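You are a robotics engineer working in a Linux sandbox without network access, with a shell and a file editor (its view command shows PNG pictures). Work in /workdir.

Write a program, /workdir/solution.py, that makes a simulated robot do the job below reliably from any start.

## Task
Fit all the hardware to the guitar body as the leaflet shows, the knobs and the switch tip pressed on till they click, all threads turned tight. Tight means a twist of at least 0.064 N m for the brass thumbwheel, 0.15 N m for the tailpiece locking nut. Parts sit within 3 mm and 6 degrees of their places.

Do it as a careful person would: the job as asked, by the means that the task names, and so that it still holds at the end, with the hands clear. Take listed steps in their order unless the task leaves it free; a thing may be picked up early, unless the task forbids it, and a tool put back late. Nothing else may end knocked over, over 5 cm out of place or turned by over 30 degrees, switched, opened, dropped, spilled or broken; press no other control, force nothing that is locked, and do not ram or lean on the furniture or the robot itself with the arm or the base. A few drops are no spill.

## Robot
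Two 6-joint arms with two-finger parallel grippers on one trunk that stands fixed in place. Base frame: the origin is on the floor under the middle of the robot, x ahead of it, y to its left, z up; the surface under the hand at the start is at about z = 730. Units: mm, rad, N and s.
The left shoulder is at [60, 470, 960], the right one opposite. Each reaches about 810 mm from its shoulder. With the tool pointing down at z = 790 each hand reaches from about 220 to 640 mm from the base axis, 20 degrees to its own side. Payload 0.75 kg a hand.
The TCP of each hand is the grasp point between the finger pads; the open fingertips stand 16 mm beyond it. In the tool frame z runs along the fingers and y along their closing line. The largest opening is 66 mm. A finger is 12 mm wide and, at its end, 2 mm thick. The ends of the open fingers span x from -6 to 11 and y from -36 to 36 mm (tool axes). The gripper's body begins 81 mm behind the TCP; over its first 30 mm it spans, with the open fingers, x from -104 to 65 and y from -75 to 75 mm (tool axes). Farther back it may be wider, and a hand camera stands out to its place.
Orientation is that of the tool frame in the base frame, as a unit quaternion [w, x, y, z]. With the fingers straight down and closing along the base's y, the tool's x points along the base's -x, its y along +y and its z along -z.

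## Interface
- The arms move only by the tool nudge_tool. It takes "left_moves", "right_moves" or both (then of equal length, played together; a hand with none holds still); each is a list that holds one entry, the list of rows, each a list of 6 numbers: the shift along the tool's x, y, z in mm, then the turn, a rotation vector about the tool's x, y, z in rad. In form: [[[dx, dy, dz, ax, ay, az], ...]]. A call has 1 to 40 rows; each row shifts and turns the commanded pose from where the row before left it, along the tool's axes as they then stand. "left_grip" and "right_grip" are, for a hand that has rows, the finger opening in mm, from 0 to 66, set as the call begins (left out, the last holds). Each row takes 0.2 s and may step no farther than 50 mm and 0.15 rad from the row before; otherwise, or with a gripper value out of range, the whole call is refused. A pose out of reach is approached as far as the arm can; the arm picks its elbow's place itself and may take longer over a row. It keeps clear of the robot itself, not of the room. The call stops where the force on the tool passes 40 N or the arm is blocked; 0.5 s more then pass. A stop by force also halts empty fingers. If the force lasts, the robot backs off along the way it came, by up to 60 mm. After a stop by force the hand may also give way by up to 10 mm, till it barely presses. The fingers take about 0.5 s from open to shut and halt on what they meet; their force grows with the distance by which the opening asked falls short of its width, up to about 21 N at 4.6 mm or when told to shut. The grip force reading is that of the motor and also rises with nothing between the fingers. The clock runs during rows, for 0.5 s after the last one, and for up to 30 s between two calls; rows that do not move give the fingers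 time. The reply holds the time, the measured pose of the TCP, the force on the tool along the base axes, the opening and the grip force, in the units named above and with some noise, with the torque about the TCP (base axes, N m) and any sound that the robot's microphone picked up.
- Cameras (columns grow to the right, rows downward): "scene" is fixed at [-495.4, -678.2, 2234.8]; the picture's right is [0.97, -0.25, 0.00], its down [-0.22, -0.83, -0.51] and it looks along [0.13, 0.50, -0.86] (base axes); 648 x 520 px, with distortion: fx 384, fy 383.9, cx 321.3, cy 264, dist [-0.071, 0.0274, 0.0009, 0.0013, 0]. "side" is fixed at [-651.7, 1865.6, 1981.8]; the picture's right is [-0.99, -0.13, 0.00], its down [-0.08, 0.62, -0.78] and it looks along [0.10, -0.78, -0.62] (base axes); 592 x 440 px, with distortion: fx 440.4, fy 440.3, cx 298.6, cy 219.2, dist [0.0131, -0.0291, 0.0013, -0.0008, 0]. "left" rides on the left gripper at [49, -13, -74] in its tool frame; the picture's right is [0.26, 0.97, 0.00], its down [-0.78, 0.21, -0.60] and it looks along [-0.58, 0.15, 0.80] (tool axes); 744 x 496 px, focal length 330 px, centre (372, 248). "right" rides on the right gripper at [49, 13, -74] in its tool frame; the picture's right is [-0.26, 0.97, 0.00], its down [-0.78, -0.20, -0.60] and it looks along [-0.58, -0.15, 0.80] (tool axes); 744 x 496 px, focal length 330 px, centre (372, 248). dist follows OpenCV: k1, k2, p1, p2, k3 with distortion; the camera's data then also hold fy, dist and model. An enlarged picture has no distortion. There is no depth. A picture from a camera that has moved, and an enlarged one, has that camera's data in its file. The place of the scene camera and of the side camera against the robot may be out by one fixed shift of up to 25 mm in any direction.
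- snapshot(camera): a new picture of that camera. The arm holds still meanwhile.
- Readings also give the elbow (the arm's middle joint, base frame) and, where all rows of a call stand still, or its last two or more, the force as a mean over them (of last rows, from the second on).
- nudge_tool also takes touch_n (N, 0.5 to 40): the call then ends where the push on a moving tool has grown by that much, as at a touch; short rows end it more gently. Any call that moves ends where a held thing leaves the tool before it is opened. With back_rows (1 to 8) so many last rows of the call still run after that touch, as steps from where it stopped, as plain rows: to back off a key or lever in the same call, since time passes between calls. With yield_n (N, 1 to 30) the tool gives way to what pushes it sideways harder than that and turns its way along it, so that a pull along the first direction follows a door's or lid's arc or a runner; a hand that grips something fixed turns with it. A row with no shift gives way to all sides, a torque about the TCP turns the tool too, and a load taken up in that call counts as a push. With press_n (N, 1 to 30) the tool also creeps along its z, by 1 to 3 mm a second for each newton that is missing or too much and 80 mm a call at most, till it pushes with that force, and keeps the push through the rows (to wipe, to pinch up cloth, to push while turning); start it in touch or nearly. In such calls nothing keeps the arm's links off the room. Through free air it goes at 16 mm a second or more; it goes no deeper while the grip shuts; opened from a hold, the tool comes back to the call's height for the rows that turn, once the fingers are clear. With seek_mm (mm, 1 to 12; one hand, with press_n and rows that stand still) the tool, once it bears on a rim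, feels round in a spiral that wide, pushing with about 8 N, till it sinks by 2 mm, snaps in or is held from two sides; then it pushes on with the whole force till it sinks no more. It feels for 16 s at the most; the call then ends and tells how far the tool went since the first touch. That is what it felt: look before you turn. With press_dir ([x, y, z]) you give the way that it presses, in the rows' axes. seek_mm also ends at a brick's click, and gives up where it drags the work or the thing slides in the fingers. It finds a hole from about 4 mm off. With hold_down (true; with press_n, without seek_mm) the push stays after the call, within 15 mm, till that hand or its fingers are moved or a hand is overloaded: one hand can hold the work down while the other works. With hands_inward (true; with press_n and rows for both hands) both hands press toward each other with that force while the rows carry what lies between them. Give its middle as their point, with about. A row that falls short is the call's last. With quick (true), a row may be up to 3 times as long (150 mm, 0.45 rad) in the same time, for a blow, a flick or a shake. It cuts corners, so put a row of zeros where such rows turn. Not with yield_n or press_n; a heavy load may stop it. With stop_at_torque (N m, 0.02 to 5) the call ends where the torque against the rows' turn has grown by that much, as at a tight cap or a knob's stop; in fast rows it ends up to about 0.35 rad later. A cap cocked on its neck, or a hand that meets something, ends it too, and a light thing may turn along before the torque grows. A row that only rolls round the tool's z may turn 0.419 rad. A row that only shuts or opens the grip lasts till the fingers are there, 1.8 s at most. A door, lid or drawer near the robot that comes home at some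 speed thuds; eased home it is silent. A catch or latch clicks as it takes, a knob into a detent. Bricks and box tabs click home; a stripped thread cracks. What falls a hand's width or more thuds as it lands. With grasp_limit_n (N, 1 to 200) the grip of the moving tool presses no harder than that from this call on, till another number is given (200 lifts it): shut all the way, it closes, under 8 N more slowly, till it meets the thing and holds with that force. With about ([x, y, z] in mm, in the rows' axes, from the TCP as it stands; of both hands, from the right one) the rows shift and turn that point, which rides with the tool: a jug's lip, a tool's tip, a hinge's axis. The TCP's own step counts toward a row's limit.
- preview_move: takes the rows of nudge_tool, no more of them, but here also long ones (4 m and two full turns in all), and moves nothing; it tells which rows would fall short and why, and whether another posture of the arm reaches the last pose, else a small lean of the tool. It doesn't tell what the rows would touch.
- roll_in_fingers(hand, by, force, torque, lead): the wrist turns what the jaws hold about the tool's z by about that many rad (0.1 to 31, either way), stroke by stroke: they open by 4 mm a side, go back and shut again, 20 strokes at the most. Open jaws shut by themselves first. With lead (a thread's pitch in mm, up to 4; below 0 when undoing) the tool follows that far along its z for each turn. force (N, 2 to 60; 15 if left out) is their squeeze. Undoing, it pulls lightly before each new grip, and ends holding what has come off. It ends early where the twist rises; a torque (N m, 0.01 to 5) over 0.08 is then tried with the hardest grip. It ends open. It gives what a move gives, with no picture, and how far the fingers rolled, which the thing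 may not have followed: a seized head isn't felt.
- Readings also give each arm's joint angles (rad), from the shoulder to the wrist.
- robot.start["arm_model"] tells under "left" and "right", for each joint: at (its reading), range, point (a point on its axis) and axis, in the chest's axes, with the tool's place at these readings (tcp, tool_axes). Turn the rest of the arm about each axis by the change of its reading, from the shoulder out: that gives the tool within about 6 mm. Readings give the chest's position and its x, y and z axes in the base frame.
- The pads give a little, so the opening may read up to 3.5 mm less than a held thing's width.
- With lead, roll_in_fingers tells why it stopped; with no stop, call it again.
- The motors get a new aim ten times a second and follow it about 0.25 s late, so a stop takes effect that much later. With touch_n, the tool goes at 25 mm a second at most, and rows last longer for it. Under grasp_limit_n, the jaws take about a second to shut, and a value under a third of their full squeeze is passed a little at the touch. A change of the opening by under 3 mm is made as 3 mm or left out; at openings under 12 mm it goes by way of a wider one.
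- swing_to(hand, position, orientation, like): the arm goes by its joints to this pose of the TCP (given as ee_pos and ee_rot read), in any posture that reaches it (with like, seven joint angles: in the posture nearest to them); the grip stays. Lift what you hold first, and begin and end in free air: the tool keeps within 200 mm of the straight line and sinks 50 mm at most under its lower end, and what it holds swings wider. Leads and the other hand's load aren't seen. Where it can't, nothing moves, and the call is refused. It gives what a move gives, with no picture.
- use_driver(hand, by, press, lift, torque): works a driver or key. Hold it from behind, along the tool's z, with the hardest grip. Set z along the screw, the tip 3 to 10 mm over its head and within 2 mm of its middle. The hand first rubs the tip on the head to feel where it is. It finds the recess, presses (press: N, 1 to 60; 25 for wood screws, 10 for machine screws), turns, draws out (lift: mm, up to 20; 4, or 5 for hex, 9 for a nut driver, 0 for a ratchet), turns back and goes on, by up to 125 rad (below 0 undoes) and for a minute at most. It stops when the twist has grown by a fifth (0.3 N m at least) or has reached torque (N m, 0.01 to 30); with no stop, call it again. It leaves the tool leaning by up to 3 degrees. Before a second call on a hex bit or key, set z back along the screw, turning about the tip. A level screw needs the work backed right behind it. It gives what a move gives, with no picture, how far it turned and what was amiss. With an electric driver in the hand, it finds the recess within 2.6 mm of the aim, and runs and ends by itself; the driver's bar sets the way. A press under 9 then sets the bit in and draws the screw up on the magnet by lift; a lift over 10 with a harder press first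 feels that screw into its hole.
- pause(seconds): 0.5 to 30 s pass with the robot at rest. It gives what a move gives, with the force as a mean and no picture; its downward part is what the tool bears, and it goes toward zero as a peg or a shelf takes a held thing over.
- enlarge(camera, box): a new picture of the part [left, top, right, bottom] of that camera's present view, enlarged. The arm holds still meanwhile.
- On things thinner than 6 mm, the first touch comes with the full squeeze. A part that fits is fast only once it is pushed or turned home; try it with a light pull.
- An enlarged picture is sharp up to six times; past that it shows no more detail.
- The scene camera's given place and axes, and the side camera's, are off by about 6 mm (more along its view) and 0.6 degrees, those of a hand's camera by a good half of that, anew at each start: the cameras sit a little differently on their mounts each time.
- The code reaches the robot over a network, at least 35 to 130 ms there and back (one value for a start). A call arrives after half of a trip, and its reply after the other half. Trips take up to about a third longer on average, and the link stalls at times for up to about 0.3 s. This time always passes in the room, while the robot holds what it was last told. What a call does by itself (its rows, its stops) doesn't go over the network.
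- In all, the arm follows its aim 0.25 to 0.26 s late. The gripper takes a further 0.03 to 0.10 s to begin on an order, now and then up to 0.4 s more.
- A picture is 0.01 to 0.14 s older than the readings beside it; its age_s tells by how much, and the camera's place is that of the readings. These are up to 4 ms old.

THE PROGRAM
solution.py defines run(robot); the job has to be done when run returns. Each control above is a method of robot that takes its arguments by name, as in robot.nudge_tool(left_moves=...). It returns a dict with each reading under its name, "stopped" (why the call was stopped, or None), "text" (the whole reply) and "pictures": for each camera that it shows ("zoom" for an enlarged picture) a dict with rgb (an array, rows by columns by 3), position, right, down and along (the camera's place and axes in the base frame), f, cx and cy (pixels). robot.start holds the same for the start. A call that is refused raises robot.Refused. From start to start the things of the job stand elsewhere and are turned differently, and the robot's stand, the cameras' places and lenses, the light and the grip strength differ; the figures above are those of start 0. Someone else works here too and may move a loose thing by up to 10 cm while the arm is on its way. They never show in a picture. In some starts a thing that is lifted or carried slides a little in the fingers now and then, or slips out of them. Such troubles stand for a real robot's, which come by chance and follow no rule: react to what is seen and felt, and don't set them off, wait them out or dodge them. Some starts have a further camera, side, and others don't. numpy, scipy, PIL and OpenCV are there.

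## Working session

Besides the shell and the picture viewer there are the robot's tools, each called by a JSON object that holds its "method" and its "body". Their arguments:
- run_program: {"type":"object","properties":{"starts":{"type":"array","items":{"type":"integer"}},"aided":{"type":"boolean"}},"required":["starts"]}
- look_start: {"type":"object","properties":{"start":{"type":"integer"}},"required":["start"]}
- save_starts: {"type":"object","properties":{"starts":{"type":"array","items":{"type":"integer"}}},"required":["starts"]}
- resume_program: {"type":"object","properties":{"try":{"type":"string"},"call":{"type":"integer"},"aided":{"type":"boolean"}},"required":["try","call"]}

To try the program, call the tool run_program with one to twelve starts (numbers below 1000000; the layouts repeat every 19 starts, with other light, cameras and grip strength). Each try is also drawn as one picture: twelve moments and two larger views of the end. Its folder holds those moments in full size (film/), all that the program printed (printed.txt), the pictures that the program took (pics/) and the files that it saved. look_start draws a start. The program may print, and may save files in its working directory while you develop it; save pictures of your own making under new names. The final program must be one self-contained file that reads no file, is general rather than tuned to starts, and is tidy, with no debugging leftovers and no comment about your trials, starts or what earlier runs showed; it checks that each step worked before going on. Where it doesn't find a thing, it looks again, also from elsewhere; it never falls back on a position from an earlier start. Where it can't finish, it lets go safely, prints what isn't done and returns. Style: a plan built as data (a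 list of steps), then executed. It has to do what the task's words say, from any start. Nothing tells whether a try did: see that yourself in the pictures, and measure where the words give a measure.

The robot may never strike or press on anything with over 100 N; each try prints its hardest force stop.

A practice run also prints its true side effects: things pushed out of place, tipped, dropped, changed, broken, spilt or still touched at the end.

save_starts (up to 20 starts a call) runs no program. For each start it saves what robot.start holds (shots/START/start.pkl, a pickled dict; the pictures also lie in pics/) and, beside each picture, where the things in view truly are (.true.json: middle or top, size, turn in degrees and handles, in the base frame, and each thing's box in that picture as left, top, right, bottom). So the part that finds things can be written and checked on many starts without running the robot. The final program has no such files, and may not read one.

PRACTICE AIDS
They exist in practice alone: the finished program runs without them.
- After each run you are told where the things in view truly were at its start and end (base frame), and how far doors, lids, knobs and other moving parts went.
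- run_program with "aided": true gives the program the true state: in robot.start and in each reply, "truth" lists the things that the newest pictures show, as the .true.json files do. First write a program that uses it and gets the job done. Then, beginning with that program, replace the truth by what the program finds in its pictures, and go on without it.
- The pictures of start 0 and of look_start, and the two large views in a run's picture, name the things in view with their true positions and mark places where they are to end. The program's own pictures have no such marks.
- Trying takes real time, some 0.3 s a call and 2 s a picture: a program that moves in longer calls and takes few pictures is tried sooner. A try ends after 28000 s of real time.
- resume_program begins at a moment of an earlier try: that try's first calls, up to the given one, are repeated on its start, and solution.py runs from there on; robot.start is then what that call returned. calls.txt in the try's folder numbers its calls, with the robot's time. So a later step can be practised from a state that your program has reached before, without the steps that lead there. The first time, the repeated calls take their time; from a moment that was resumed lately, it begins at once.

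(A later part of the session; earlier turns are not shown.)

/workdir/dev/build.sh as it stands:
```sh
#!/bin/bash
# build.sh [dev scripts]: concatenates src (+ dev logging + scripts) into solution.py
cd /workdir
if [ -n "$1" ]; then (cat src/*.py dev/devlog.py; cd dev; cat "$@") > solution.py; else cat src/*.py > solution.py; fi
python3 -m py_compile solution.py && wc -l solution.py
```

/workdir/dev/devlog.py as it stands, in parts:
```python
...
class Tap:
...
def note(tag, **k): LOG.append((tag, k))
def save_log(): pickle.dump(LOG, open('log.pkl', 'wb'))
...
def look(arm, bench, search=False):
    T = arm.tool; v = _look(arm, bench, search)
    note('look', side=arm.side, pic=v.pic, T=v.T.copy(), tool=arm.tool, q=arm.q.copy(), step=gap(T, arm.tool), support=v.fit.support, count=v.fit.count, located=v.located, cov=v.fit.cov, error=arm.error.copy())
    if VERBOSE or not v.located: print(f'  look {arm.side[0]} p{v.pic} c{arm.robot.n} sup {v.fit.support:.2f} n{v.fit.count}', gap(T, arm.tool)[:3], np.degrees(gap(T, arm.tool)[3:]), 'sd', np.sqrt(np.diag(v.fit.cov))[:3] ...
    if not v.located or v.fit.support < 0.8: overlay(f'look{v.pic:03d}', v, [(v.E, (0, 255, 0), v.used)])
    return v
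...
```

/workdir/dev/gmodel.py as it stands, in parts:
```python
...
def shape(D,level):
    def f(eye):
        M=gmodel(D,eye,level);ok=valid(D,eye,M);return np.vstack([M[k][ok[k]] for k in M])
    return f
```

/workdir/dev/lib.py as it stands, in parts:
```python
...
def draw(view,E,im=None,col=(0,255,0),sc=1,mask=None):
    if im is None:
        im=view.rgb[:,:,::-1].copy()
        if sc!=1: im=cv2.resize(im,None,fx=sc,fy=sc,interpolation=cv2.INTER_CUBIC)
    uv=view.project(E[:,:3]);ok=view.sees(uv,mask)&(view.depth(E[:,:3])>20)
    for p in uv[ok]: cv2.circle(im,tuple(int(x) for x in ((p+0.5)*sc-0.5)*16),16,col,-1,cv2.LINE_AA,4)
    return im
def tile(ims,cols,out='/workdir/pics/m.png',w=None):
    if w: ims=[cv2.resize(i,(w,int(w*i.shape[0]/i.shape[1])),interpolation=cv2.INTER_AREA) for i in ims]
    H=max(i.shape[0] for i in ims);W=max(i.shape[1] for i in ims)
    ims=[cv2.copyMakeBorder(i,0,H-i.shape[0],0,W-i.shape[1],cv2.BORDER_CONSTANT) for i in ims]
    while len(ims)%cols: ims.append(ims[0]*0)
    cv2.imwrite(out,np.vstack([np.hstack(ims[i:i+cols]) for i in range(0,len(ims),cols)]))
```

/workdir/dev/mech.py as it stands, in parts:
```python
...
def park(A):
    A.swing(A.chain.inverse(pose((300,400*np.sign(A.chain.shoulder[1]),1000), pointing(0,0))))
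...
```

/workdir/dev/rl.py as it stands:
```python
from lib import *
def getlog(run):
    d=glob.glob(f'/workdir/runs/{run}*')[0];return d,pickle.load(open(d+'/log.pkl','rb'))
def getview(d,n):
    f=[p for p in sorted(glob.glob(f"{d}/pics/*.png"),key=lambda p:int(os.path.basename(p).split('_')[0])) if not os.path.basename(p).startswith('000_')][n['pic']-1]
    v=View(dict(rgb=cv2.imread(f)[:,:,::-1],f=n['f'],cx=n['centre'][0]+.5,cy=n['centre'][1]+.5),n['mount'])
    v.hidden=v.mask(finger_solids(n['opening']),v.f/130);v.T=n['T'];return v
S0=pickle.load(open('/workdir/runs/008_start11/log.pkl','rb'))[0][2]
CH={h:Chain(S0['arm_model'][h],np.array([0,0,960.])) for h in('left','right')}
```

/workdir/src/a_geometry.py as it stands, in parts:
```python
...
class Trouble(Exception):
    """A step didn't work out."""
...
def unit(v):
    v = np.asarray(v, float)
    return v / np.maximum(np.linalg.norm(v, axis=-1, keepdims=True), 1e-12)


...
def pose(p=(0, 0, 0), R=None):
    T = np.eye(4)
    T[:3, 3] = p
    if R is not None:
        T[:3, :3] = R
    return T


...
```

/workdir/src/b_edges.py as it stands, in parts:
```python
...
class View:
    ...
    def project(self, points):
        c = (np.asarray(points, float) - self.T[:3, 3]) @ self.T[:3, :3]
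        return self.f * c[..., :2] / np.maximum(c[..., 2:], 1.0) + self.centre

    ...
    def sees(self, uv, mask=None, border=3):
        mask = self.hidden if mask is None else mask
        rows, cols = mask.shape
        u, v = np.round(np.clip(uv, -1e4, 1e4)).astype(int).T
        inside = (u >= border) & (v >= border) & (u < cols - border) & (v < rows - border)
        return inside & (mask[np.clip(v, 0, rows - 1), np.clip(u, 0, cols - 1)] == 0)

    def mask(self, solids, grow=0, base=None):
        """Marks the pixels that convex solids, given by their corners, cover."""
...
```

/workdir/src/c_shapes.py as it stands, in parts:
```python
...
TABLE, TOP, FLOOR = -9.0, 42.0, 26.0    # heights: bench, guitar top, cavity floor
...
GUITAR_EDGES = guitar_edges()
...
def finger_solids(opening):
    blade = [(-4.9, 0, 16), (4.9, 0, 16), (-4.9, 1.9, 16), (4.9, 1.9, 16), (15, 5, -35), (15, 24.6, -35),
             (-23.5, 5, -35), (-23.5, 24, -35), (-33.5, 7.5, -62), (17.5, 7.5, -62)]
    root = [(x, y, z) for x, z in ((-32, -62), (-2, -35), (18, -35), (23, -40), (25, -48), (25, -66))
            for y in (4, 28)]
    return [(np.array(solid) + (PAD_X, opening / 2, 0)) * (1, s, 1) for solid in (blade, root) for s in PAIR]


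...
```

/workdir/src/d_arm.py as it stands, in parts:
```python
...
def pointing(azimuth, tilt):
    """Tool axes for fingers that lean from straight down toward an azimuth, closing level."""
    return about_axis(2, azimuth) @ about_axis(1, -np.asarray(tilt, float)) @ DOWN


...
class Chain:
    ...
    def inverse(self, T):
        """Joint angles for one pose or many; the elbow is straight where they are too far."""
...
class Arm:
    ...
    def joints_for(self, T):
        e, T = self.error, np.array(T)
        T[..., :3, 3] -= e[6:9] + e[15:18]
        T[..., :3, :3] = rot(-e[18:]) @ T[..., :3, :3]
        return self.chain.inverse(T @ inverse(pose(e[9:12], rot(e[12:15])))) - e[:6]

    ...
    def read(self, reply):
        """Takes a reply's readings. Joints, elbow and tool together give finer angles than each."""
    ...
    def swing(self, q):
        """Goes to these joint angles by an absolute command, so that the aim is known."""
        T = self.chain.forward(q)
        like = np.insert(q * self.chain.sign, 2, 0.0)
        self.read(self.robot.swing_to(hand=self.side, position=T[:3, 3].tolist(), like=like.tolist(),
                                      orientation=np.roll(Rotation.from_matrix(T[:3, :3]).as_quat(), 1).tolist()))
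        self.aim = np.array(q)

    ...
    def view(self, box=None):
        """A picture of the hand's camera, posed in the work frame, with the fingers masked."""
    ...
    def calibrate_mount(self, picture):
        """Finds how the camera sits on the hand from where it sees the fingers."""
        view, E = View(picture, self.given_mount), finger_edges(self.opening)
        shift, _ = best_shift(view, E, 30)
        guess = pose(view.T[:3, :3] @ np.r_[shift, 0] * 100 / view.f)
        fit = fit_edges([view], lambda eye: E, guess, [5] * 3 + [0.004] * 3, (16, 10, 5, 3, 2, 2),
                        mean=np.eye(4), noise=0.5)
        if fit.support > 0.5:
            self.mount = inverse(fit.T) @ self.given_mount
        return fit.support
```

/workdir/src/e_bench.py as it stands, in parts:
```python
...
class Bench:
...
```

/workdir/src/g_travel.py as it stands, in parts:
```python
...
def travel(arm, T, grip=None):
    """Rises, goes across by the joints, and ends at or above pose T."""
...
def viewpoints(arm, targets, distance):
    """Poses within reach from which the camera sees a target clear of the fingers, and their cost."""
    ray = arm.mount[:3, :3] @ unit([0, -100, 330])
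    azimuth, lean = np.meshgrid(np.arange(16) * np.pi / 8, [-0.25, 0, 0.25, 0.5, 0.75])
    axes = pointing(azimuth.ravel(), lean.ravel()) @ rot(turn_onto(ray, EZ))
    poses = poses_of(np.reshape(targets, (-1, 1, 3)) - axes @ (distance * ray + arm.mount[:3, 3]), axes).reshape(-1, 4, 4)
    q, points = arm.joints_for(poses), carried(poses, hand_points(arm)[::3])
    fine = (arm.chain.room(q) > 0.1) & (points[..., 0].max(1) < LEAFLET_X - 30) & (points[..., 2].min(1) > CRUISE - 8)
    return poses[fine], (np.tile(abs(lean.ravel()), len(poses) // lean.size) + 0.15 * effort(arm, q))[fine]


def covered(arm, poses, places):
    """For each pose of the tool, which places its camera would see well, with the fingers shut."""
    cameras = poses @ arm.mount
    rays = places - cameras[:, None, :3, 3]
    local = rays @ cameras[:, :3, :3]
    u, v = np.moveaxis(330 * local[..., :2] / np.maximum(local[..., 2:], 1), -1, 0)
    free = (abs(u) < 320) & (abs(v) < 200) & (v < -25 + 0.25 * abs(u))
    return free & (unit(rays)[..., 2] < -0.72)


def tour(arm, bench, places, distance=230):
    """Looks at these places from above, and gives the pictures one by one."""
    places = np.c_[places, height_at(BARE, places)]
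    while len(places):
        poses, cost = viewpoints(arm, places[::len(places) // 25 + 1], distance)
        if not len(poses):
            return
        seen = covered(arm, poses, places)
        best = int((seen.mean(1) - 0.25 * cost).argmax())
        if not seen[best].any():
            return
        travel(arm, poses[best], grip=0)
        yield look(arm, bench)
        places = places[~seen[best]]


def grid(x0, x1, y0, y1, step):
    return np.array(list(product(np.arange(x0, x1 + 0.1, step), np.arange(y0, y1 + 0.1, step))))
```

View /workdir/pics/m.png

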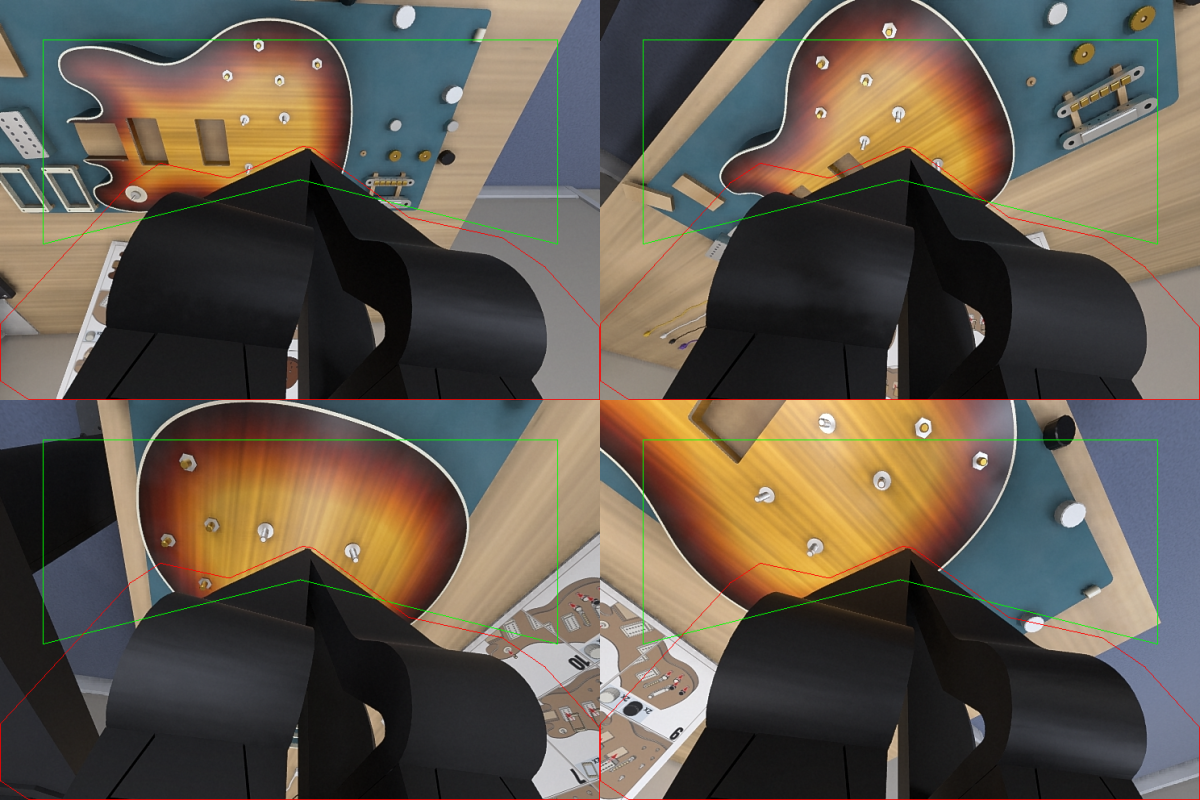

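```bash
cd /workdir; python3 - <<'E'
s=open('src/g_travel.py').read()
a=s.index('def covered'); b=s.index('def tour')
s=s[:a]+'''def covered(arm, poses, places):
    """For each pose of the tool, which places its camera would see well, with the fingers open."""
    rays = places - (poses @ arm.mount)[:, None, :3, 3]
    uv = arm.open_view.project(rays @ poses[:, :3, :3] + arm.mount[:3, 3])
    free = arm.open_view.sees(uv.reshape(-1, 2), border=25).reshape(uv.shape[:2])
    return free & (unit(rays)[..., 2] < -0.75)


'''+s[b:]
s=s.replace("travel(arm, poses[best], grip=0)","travel(arm, poses[best], grip=66)")
s=s.replace("ray = arm.mount[:3, :3] @ unit([0, -100, 330])","ray = arm.mount[:3, :3] @ unit([0, -70, 330])")
s+='''def park(arm):
    side = np.sign(arm.chain.shoulder[1])
    arm.swing(arm.chain.inverse(pose((300, 400 * side, 1000), pointing(0, 0))))


def wake(arm, bench):
    """Finds the guitar with this hand's camera, and learns from it what the readings are off by."""
    side = np.sign(arm.chain.shoulder[1])
    for x, y, lean in ((350, 110, 0.05), (400, 60, 0.35), (420, 220, 0.1), (300, 20, 0.3)):
        arm.swing(arm.chain.inverse(pose((x, side * y, 1070), pointing(-0.3 * side, lean))))
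        if look(arm, bench, search=True).located:
            break
    else:
        raise Trouble(f"the {arm.side} hand's camera doesn't find the guitar")
    for distance, roll, pitch in ((300, 0.7, 1.2), (250, -0.6, 1.5), (200, 0.3, 0.8), (200, 1.6, 1.2)):
        poses, cost = viewpoints(arm, (-30, 50 * side, TOP), distance)
        q = arm.joints_for(poses)
        travel(arm, poses[(abs(q[:, 5] - side * roll) + abs(q[:, 4] - pitch) + 0.3 * cost).argmin()])
        look(arm, bench)


'''
open('src/g_travel.py','w').write(s)
s=open('src/d_arm.py').read()
s=s.replace('''            self.mount = inverse(fit.T) @ self.given_mount
        return fit.support
''','''            self.mount = view.T = inverse(fit.T) @ self.given_mount
        view.hidden = view.mask(finger_solids(66), 18)
        self.open_view = view
''')
open('src/d_arm.py','w').write(s)
E
cat > dev/x6.py <<'E'
VERBOSE = False
def body(robot):
    bench = Bench(); L, R = Arm(robot,'left'), Arm(robot,'right')
    for A in (L,R): A.calibrate_mount(robot.start['pictures'][A.side])
    park(R)
    for A, zone in ((L, grid(-195,165,200,470,30)), (R, grid(-195,165,-470,-200,30))):
        wake(A, bench); n = robot.pic; note('tour', side=A.side, pic=n)
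        for v in tour(A, bench, zone): pass
        print(A.side, robot.pic-n, robot.t, A.error[6:9]); note('tourend', side=A.side, pic=robot.pic, arm=dict(error=A.error, cov=A.cov, mount=A.mount))
        park(A)
def run(robot):
    try: body(Tap(robot))
    except Exception: traceback.print_exc(file=__import__('sys').stdout)
    save_log()
E
dev/build.sh x6.py
```

```text
1097 solution.py
```

{"method": "run_program", "body": {"starts": [3,5], "aided": true}}

```text
start 3: the program ran to its end; ended at 99 s after 40 calls; force stops 0; side effects: none; picture: runs/021_start3/film.png
truly, at the start (base frame, mm): maple pickup shim middle [419.0, -261.0, 743.0], turned 122.0 degrees; nickel pickup middle [540.0, -258.0, 749.0], turned -90.0 degrees; pickup surround middle [650.0, -258.0, 750.0], turned -90.0 degrees; maple pickup shim middle [428.0, -351.0, 743.0], turned -32.0 degrees; nickel pickup middle [540.0, -334.0, 749.0], turned -90.0 degrees; pickup surround middle [650.0, -334.0, 750.0], turned -90.0 degrees; six-saddle bridge middle [632.0, 290.0, 752.0], turned 0.0 degrees; tailpiece bar middle [678.0, 290.0, 754.0], turned 0.0 degrees; brass thumbwheel middle [582.0, 340.0, 749.0], turned 90.0 degrees; tailpiece locking nut middle [530.0, 328.0, 745.0], turned 90.0 degrees; brass thumbwheel middle [582.0, 288.0, 749.0], turned 90.0 degrees; tailpiece locking nut middle [530.0, 276.0, 745.0], turned 90.0 degrees; white volume knob middle [369.0, 193.0, 742.0], turned -102.0 degrees; white volume knob middle [420.0, 255.0, 746.0], turned -18.0 degrees; black tone knob middle [472.0, 234.0, 746.0], turned 132.0 degrees; switch tip middle [610.0, 397.0, 735.0], turned 149.0 degrees
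truly, at the end (base frame, mm): maple pickup shim middle [419.0, -261.0, 743.0], turned 122.0 degrees; nickel pickup middle [540.0, -258.0, 749.0], turned -90.0 degrees; pickup surround middle [650.0, -258.0, 750.0], turned -90.0 degrees; maple pickup shim middle [428.0, -351.0, 743.0], turned -32.0 degrees; nickel pickup middle [540.0, -334.0, 749.0], turned -90.0 degrees; pickup surround middle [650.0, -334.0, 750.0], turned -90.0 degrees; six-saddle bridge middle [632.0, 290.0, 752.0], turned 0.0 degrees; tailpiece bar middle [678.0, 290.0, 754.0], turned 0.0 degrees; brass thumbwheel middle [582.0, 340.0, 749.0], turned 90.0 degrees; brass thumbwheel middle [582.0, 288.0, 749.0], turned 90.0 degrees; white volume knob middle [369.0, 193.0, 742.0], turned -102.0 degrees; black tone knob middle [472.0, 234.0, 746.0], turned 132.0 degrees; switch tip middle [610.0, 397.0, 735.0], turned 149.0 degrees
truly, parts that move: mailer left inner wall turns from 90 (shut) to 0 (open) degrees: -0 at the start, -0 to -0 on the way, -0 at the end; mailer left front ear turns from 90 (shut) to 0 (open) degrees: -0 at the start, -0 to -0 on the way, -0 at the end; mailer left outer wall turns from 90 (shut) to 0 (open) degrees: -0 at the start, -0 to -0 on the way, -0 at the end; mailer front wall turns from 90 (shut) to 0 (open) degrees: 0 at the start, 0 to 0 on the way, 0 at the end; mailer right front ear turns from 90 (shut) to 0 (open) degrees: -0 at the start, -0 to -0 on the way, -0 at the end
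left 4 45.3 [-553.38    1.14 -738.92]
right 4 96.2 [-550.7     1.17 -739.37]

start 5: the program ran to its end; ended at 86 s after 42 calls; force stops 0; side effects: none; picture: runs/021_start5/film.png
truly, at the start (base frame, mm): maple pickup shim middle [389.0, -308.0, 743.0], turned -90.0 degrees; nickel pickup middle [490.0, -308.0, 749.0], turned -90.0 degrees; pickup surround middle [600.0, -308.0, 750.0], turned -90.0 degrees; maple pickup shim middle [339.0, -414.0, 743.0], turned 78.0 degrees; nickel pickup middle [628.0, -453.0, 740.0], turned -93.0 degrees; pickup surround middle [600.0, -384.0, 750.0], turned -90.0 degrees; six-saddle bridge middle [582.0, 240.0, 752.0], turned 0.0 degrees; tailpiece bar middle [628.0, 240.0, 754.0], turned 0.0 degrees; brass thumbwheel middle [532.0, 290.0, 749.0], turned 90.0 degrees; tailpiece locking nut middle [484.0, 335.0, 739.0], turned -1.0 degrees; brass thumbwheel middle [532.0, 238.0, 749.0], turned 90.0 degrees; tailpiece locking nut middle [480.0, 226.0, 745.0], turned 90.0 degrees; white volume knob middle [331.0, 310.0, 746.0], turned -176.0 degrees; white volume knob middle [403.0, 286.0, 746.0], turned 119.0 degrees; black tone knob middle [414.0, 336.0, 737.0], turned -79.0 degrees; black tone knob middle [334.0, 218.0, 746.0], turned 56.0 degrees
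truly, at the end (base frame, mm): maple pickup shim middle [389.0, -308.0, 743.0], turned -90.0 degrees; nickel pickup middle [490.0, -308.0, 749.0], turned -90.0 degrees; pickup surround middle [600.0, -308.0, 750.0], turned -90.0 degrees; maple pickup shim middle [339.0, -414.0, 743.0], turned 78.0 degrees; nickel pickup middle [628.0, -453.0, 740.0], turned -93.0 degrees; pickup surround middle [600.0, -384.0, 750.0], turned -90.0 degrees; six-saddle bridge middle [582.0, 240.0, 752.0], turned 0.0 degrees; tailpiece bar middle [628.0, 240.0, 754.0], turned 0.0 degrees; brass thumbwheel middle [532.0, 290.0, 749.0], turned 90.0 degrees; brass thumbwheel middle [532.0, 238.0, 749.0], turned 90.0 degrees; tailpiece locking nut middle [480.0, 226.0, 745.0], turned 90.0 degrees; white volume knob middle [331.0, 310.0, 746.0], turned -176.0 degrees; white volume knob middle [403.0, 286.0, 746.0], turned 119.0 degrees; black tone knob middle [414.0, 336.0, 737.0], turned -79.0 degrees; black tone knob middle [334.0, 218.0, 746.0], turned 56.0 degrees; yellow power plug middle [593.0, -599.0, 736.0], turned 92.0 degrees
truly, parts that move: mailer front wall turns from 90 (shut) to 0 (open) degrees: 0 at the start, 0 to 0 on the way, 0 at the end
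left 4 32.2 [-501.41   49.54 -738.54]
right 5 84.4 [-505.13   48.35 -737.97]
```

```bash
cd /workdir; cat > /tmp/t.py <<'E'
from rl import *
import sys
ims=[]
for run in sys.argv[1:]:
    d,L=getlog(run)
    V={n[1]['pic']:n[1] for n in L if n[0]=='view'}
    for n in [n[1] for n in L if n[0]=='look']:
        v=getview(d,V[n['pic']]); v.T=n['T']; im=draw(v,GUITAR_EDGES[::3],mask=v.hidden)
        cv2.putText(im,'%d %.2f %d'%(n['pic'],n['support'],n['count']),(5,480),0,1.2,(0,255,255),3)
        print(n['pic'],n['step'][:3],np.degrees(n['step'][3:]),'%.2f'%n['support'],n['count'])
        ims.append(im)
tile(ims,5,w=380)
E
cd dev; PYTHONPATH=$PYTHONPATH:. python3 /tmp/t.py 021_start5
```

```text
1 [-50.24  47.67  -1.15] [-0.37 -0.97  0.84] 0.97 858
2 [ 0.82 -0.01  1.24] [-0.18  0.4   0.18] 0.97 1007
3 [0.48 0.05 0.16] [ 0.17 -0.07 -0.04] 0.99 746
4 [0.47 0.3  0.06] [-0.08  0.04  0.15] 0.93 685
5 [ 0.18  0.23 -0.79] [ 0.21 -0.03  0.04] 1.00 678
6 [ 0.68 -0.58  1.01] [-0.11 -0.05 -0.  ] 0.96 159
7 [-0.1   0.19 -0.15] [ 0.03  0.02 -0.02] 0.92 128
8 [ 0.3  -0.42  0.07] [-0.12 -0.02  0.01] 1.00 128
9 [-0.27  0.03  0.39] [ 0.12  0.   -0.01] 0.97 278
10 [-53.36  54.79   1.15] [ 2.8  -0.   -1.32] 0.86 965
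11 [ 1.   -0.94  0.68] [ 0.21  0.48 -0.  ] 0.91 904
12 [0.16 0.06 0.12] [ 0.06 -0.08 -0.02] 0.99 786
13 [-0.77 -0.88 -0.11] [ 0.02 -0.13  0.09] 0.83 663
14 [-0.1   0.16 -0.17] [-0.33 -0.01 -0.06] 1.00 554
15 [ 0.35  0.76 -0.11] [ 0.23  0.16 -0.1 ] 0.94 237
16 [-0.07  0.45  0.41] [ 0.   -0.06 -0.03] 1.00 250
17 [ 1.02 -0.4   0.08] [-0.05 -0.1  -0.03] 0.70 38
18 [-0.48  0.37 -0.04] [ 0.01 -0.01  0.04] 1.00 130
19 [ 0.32 -0.17  0.16] [-0.08  0.16  0.04] 0.90 254
```

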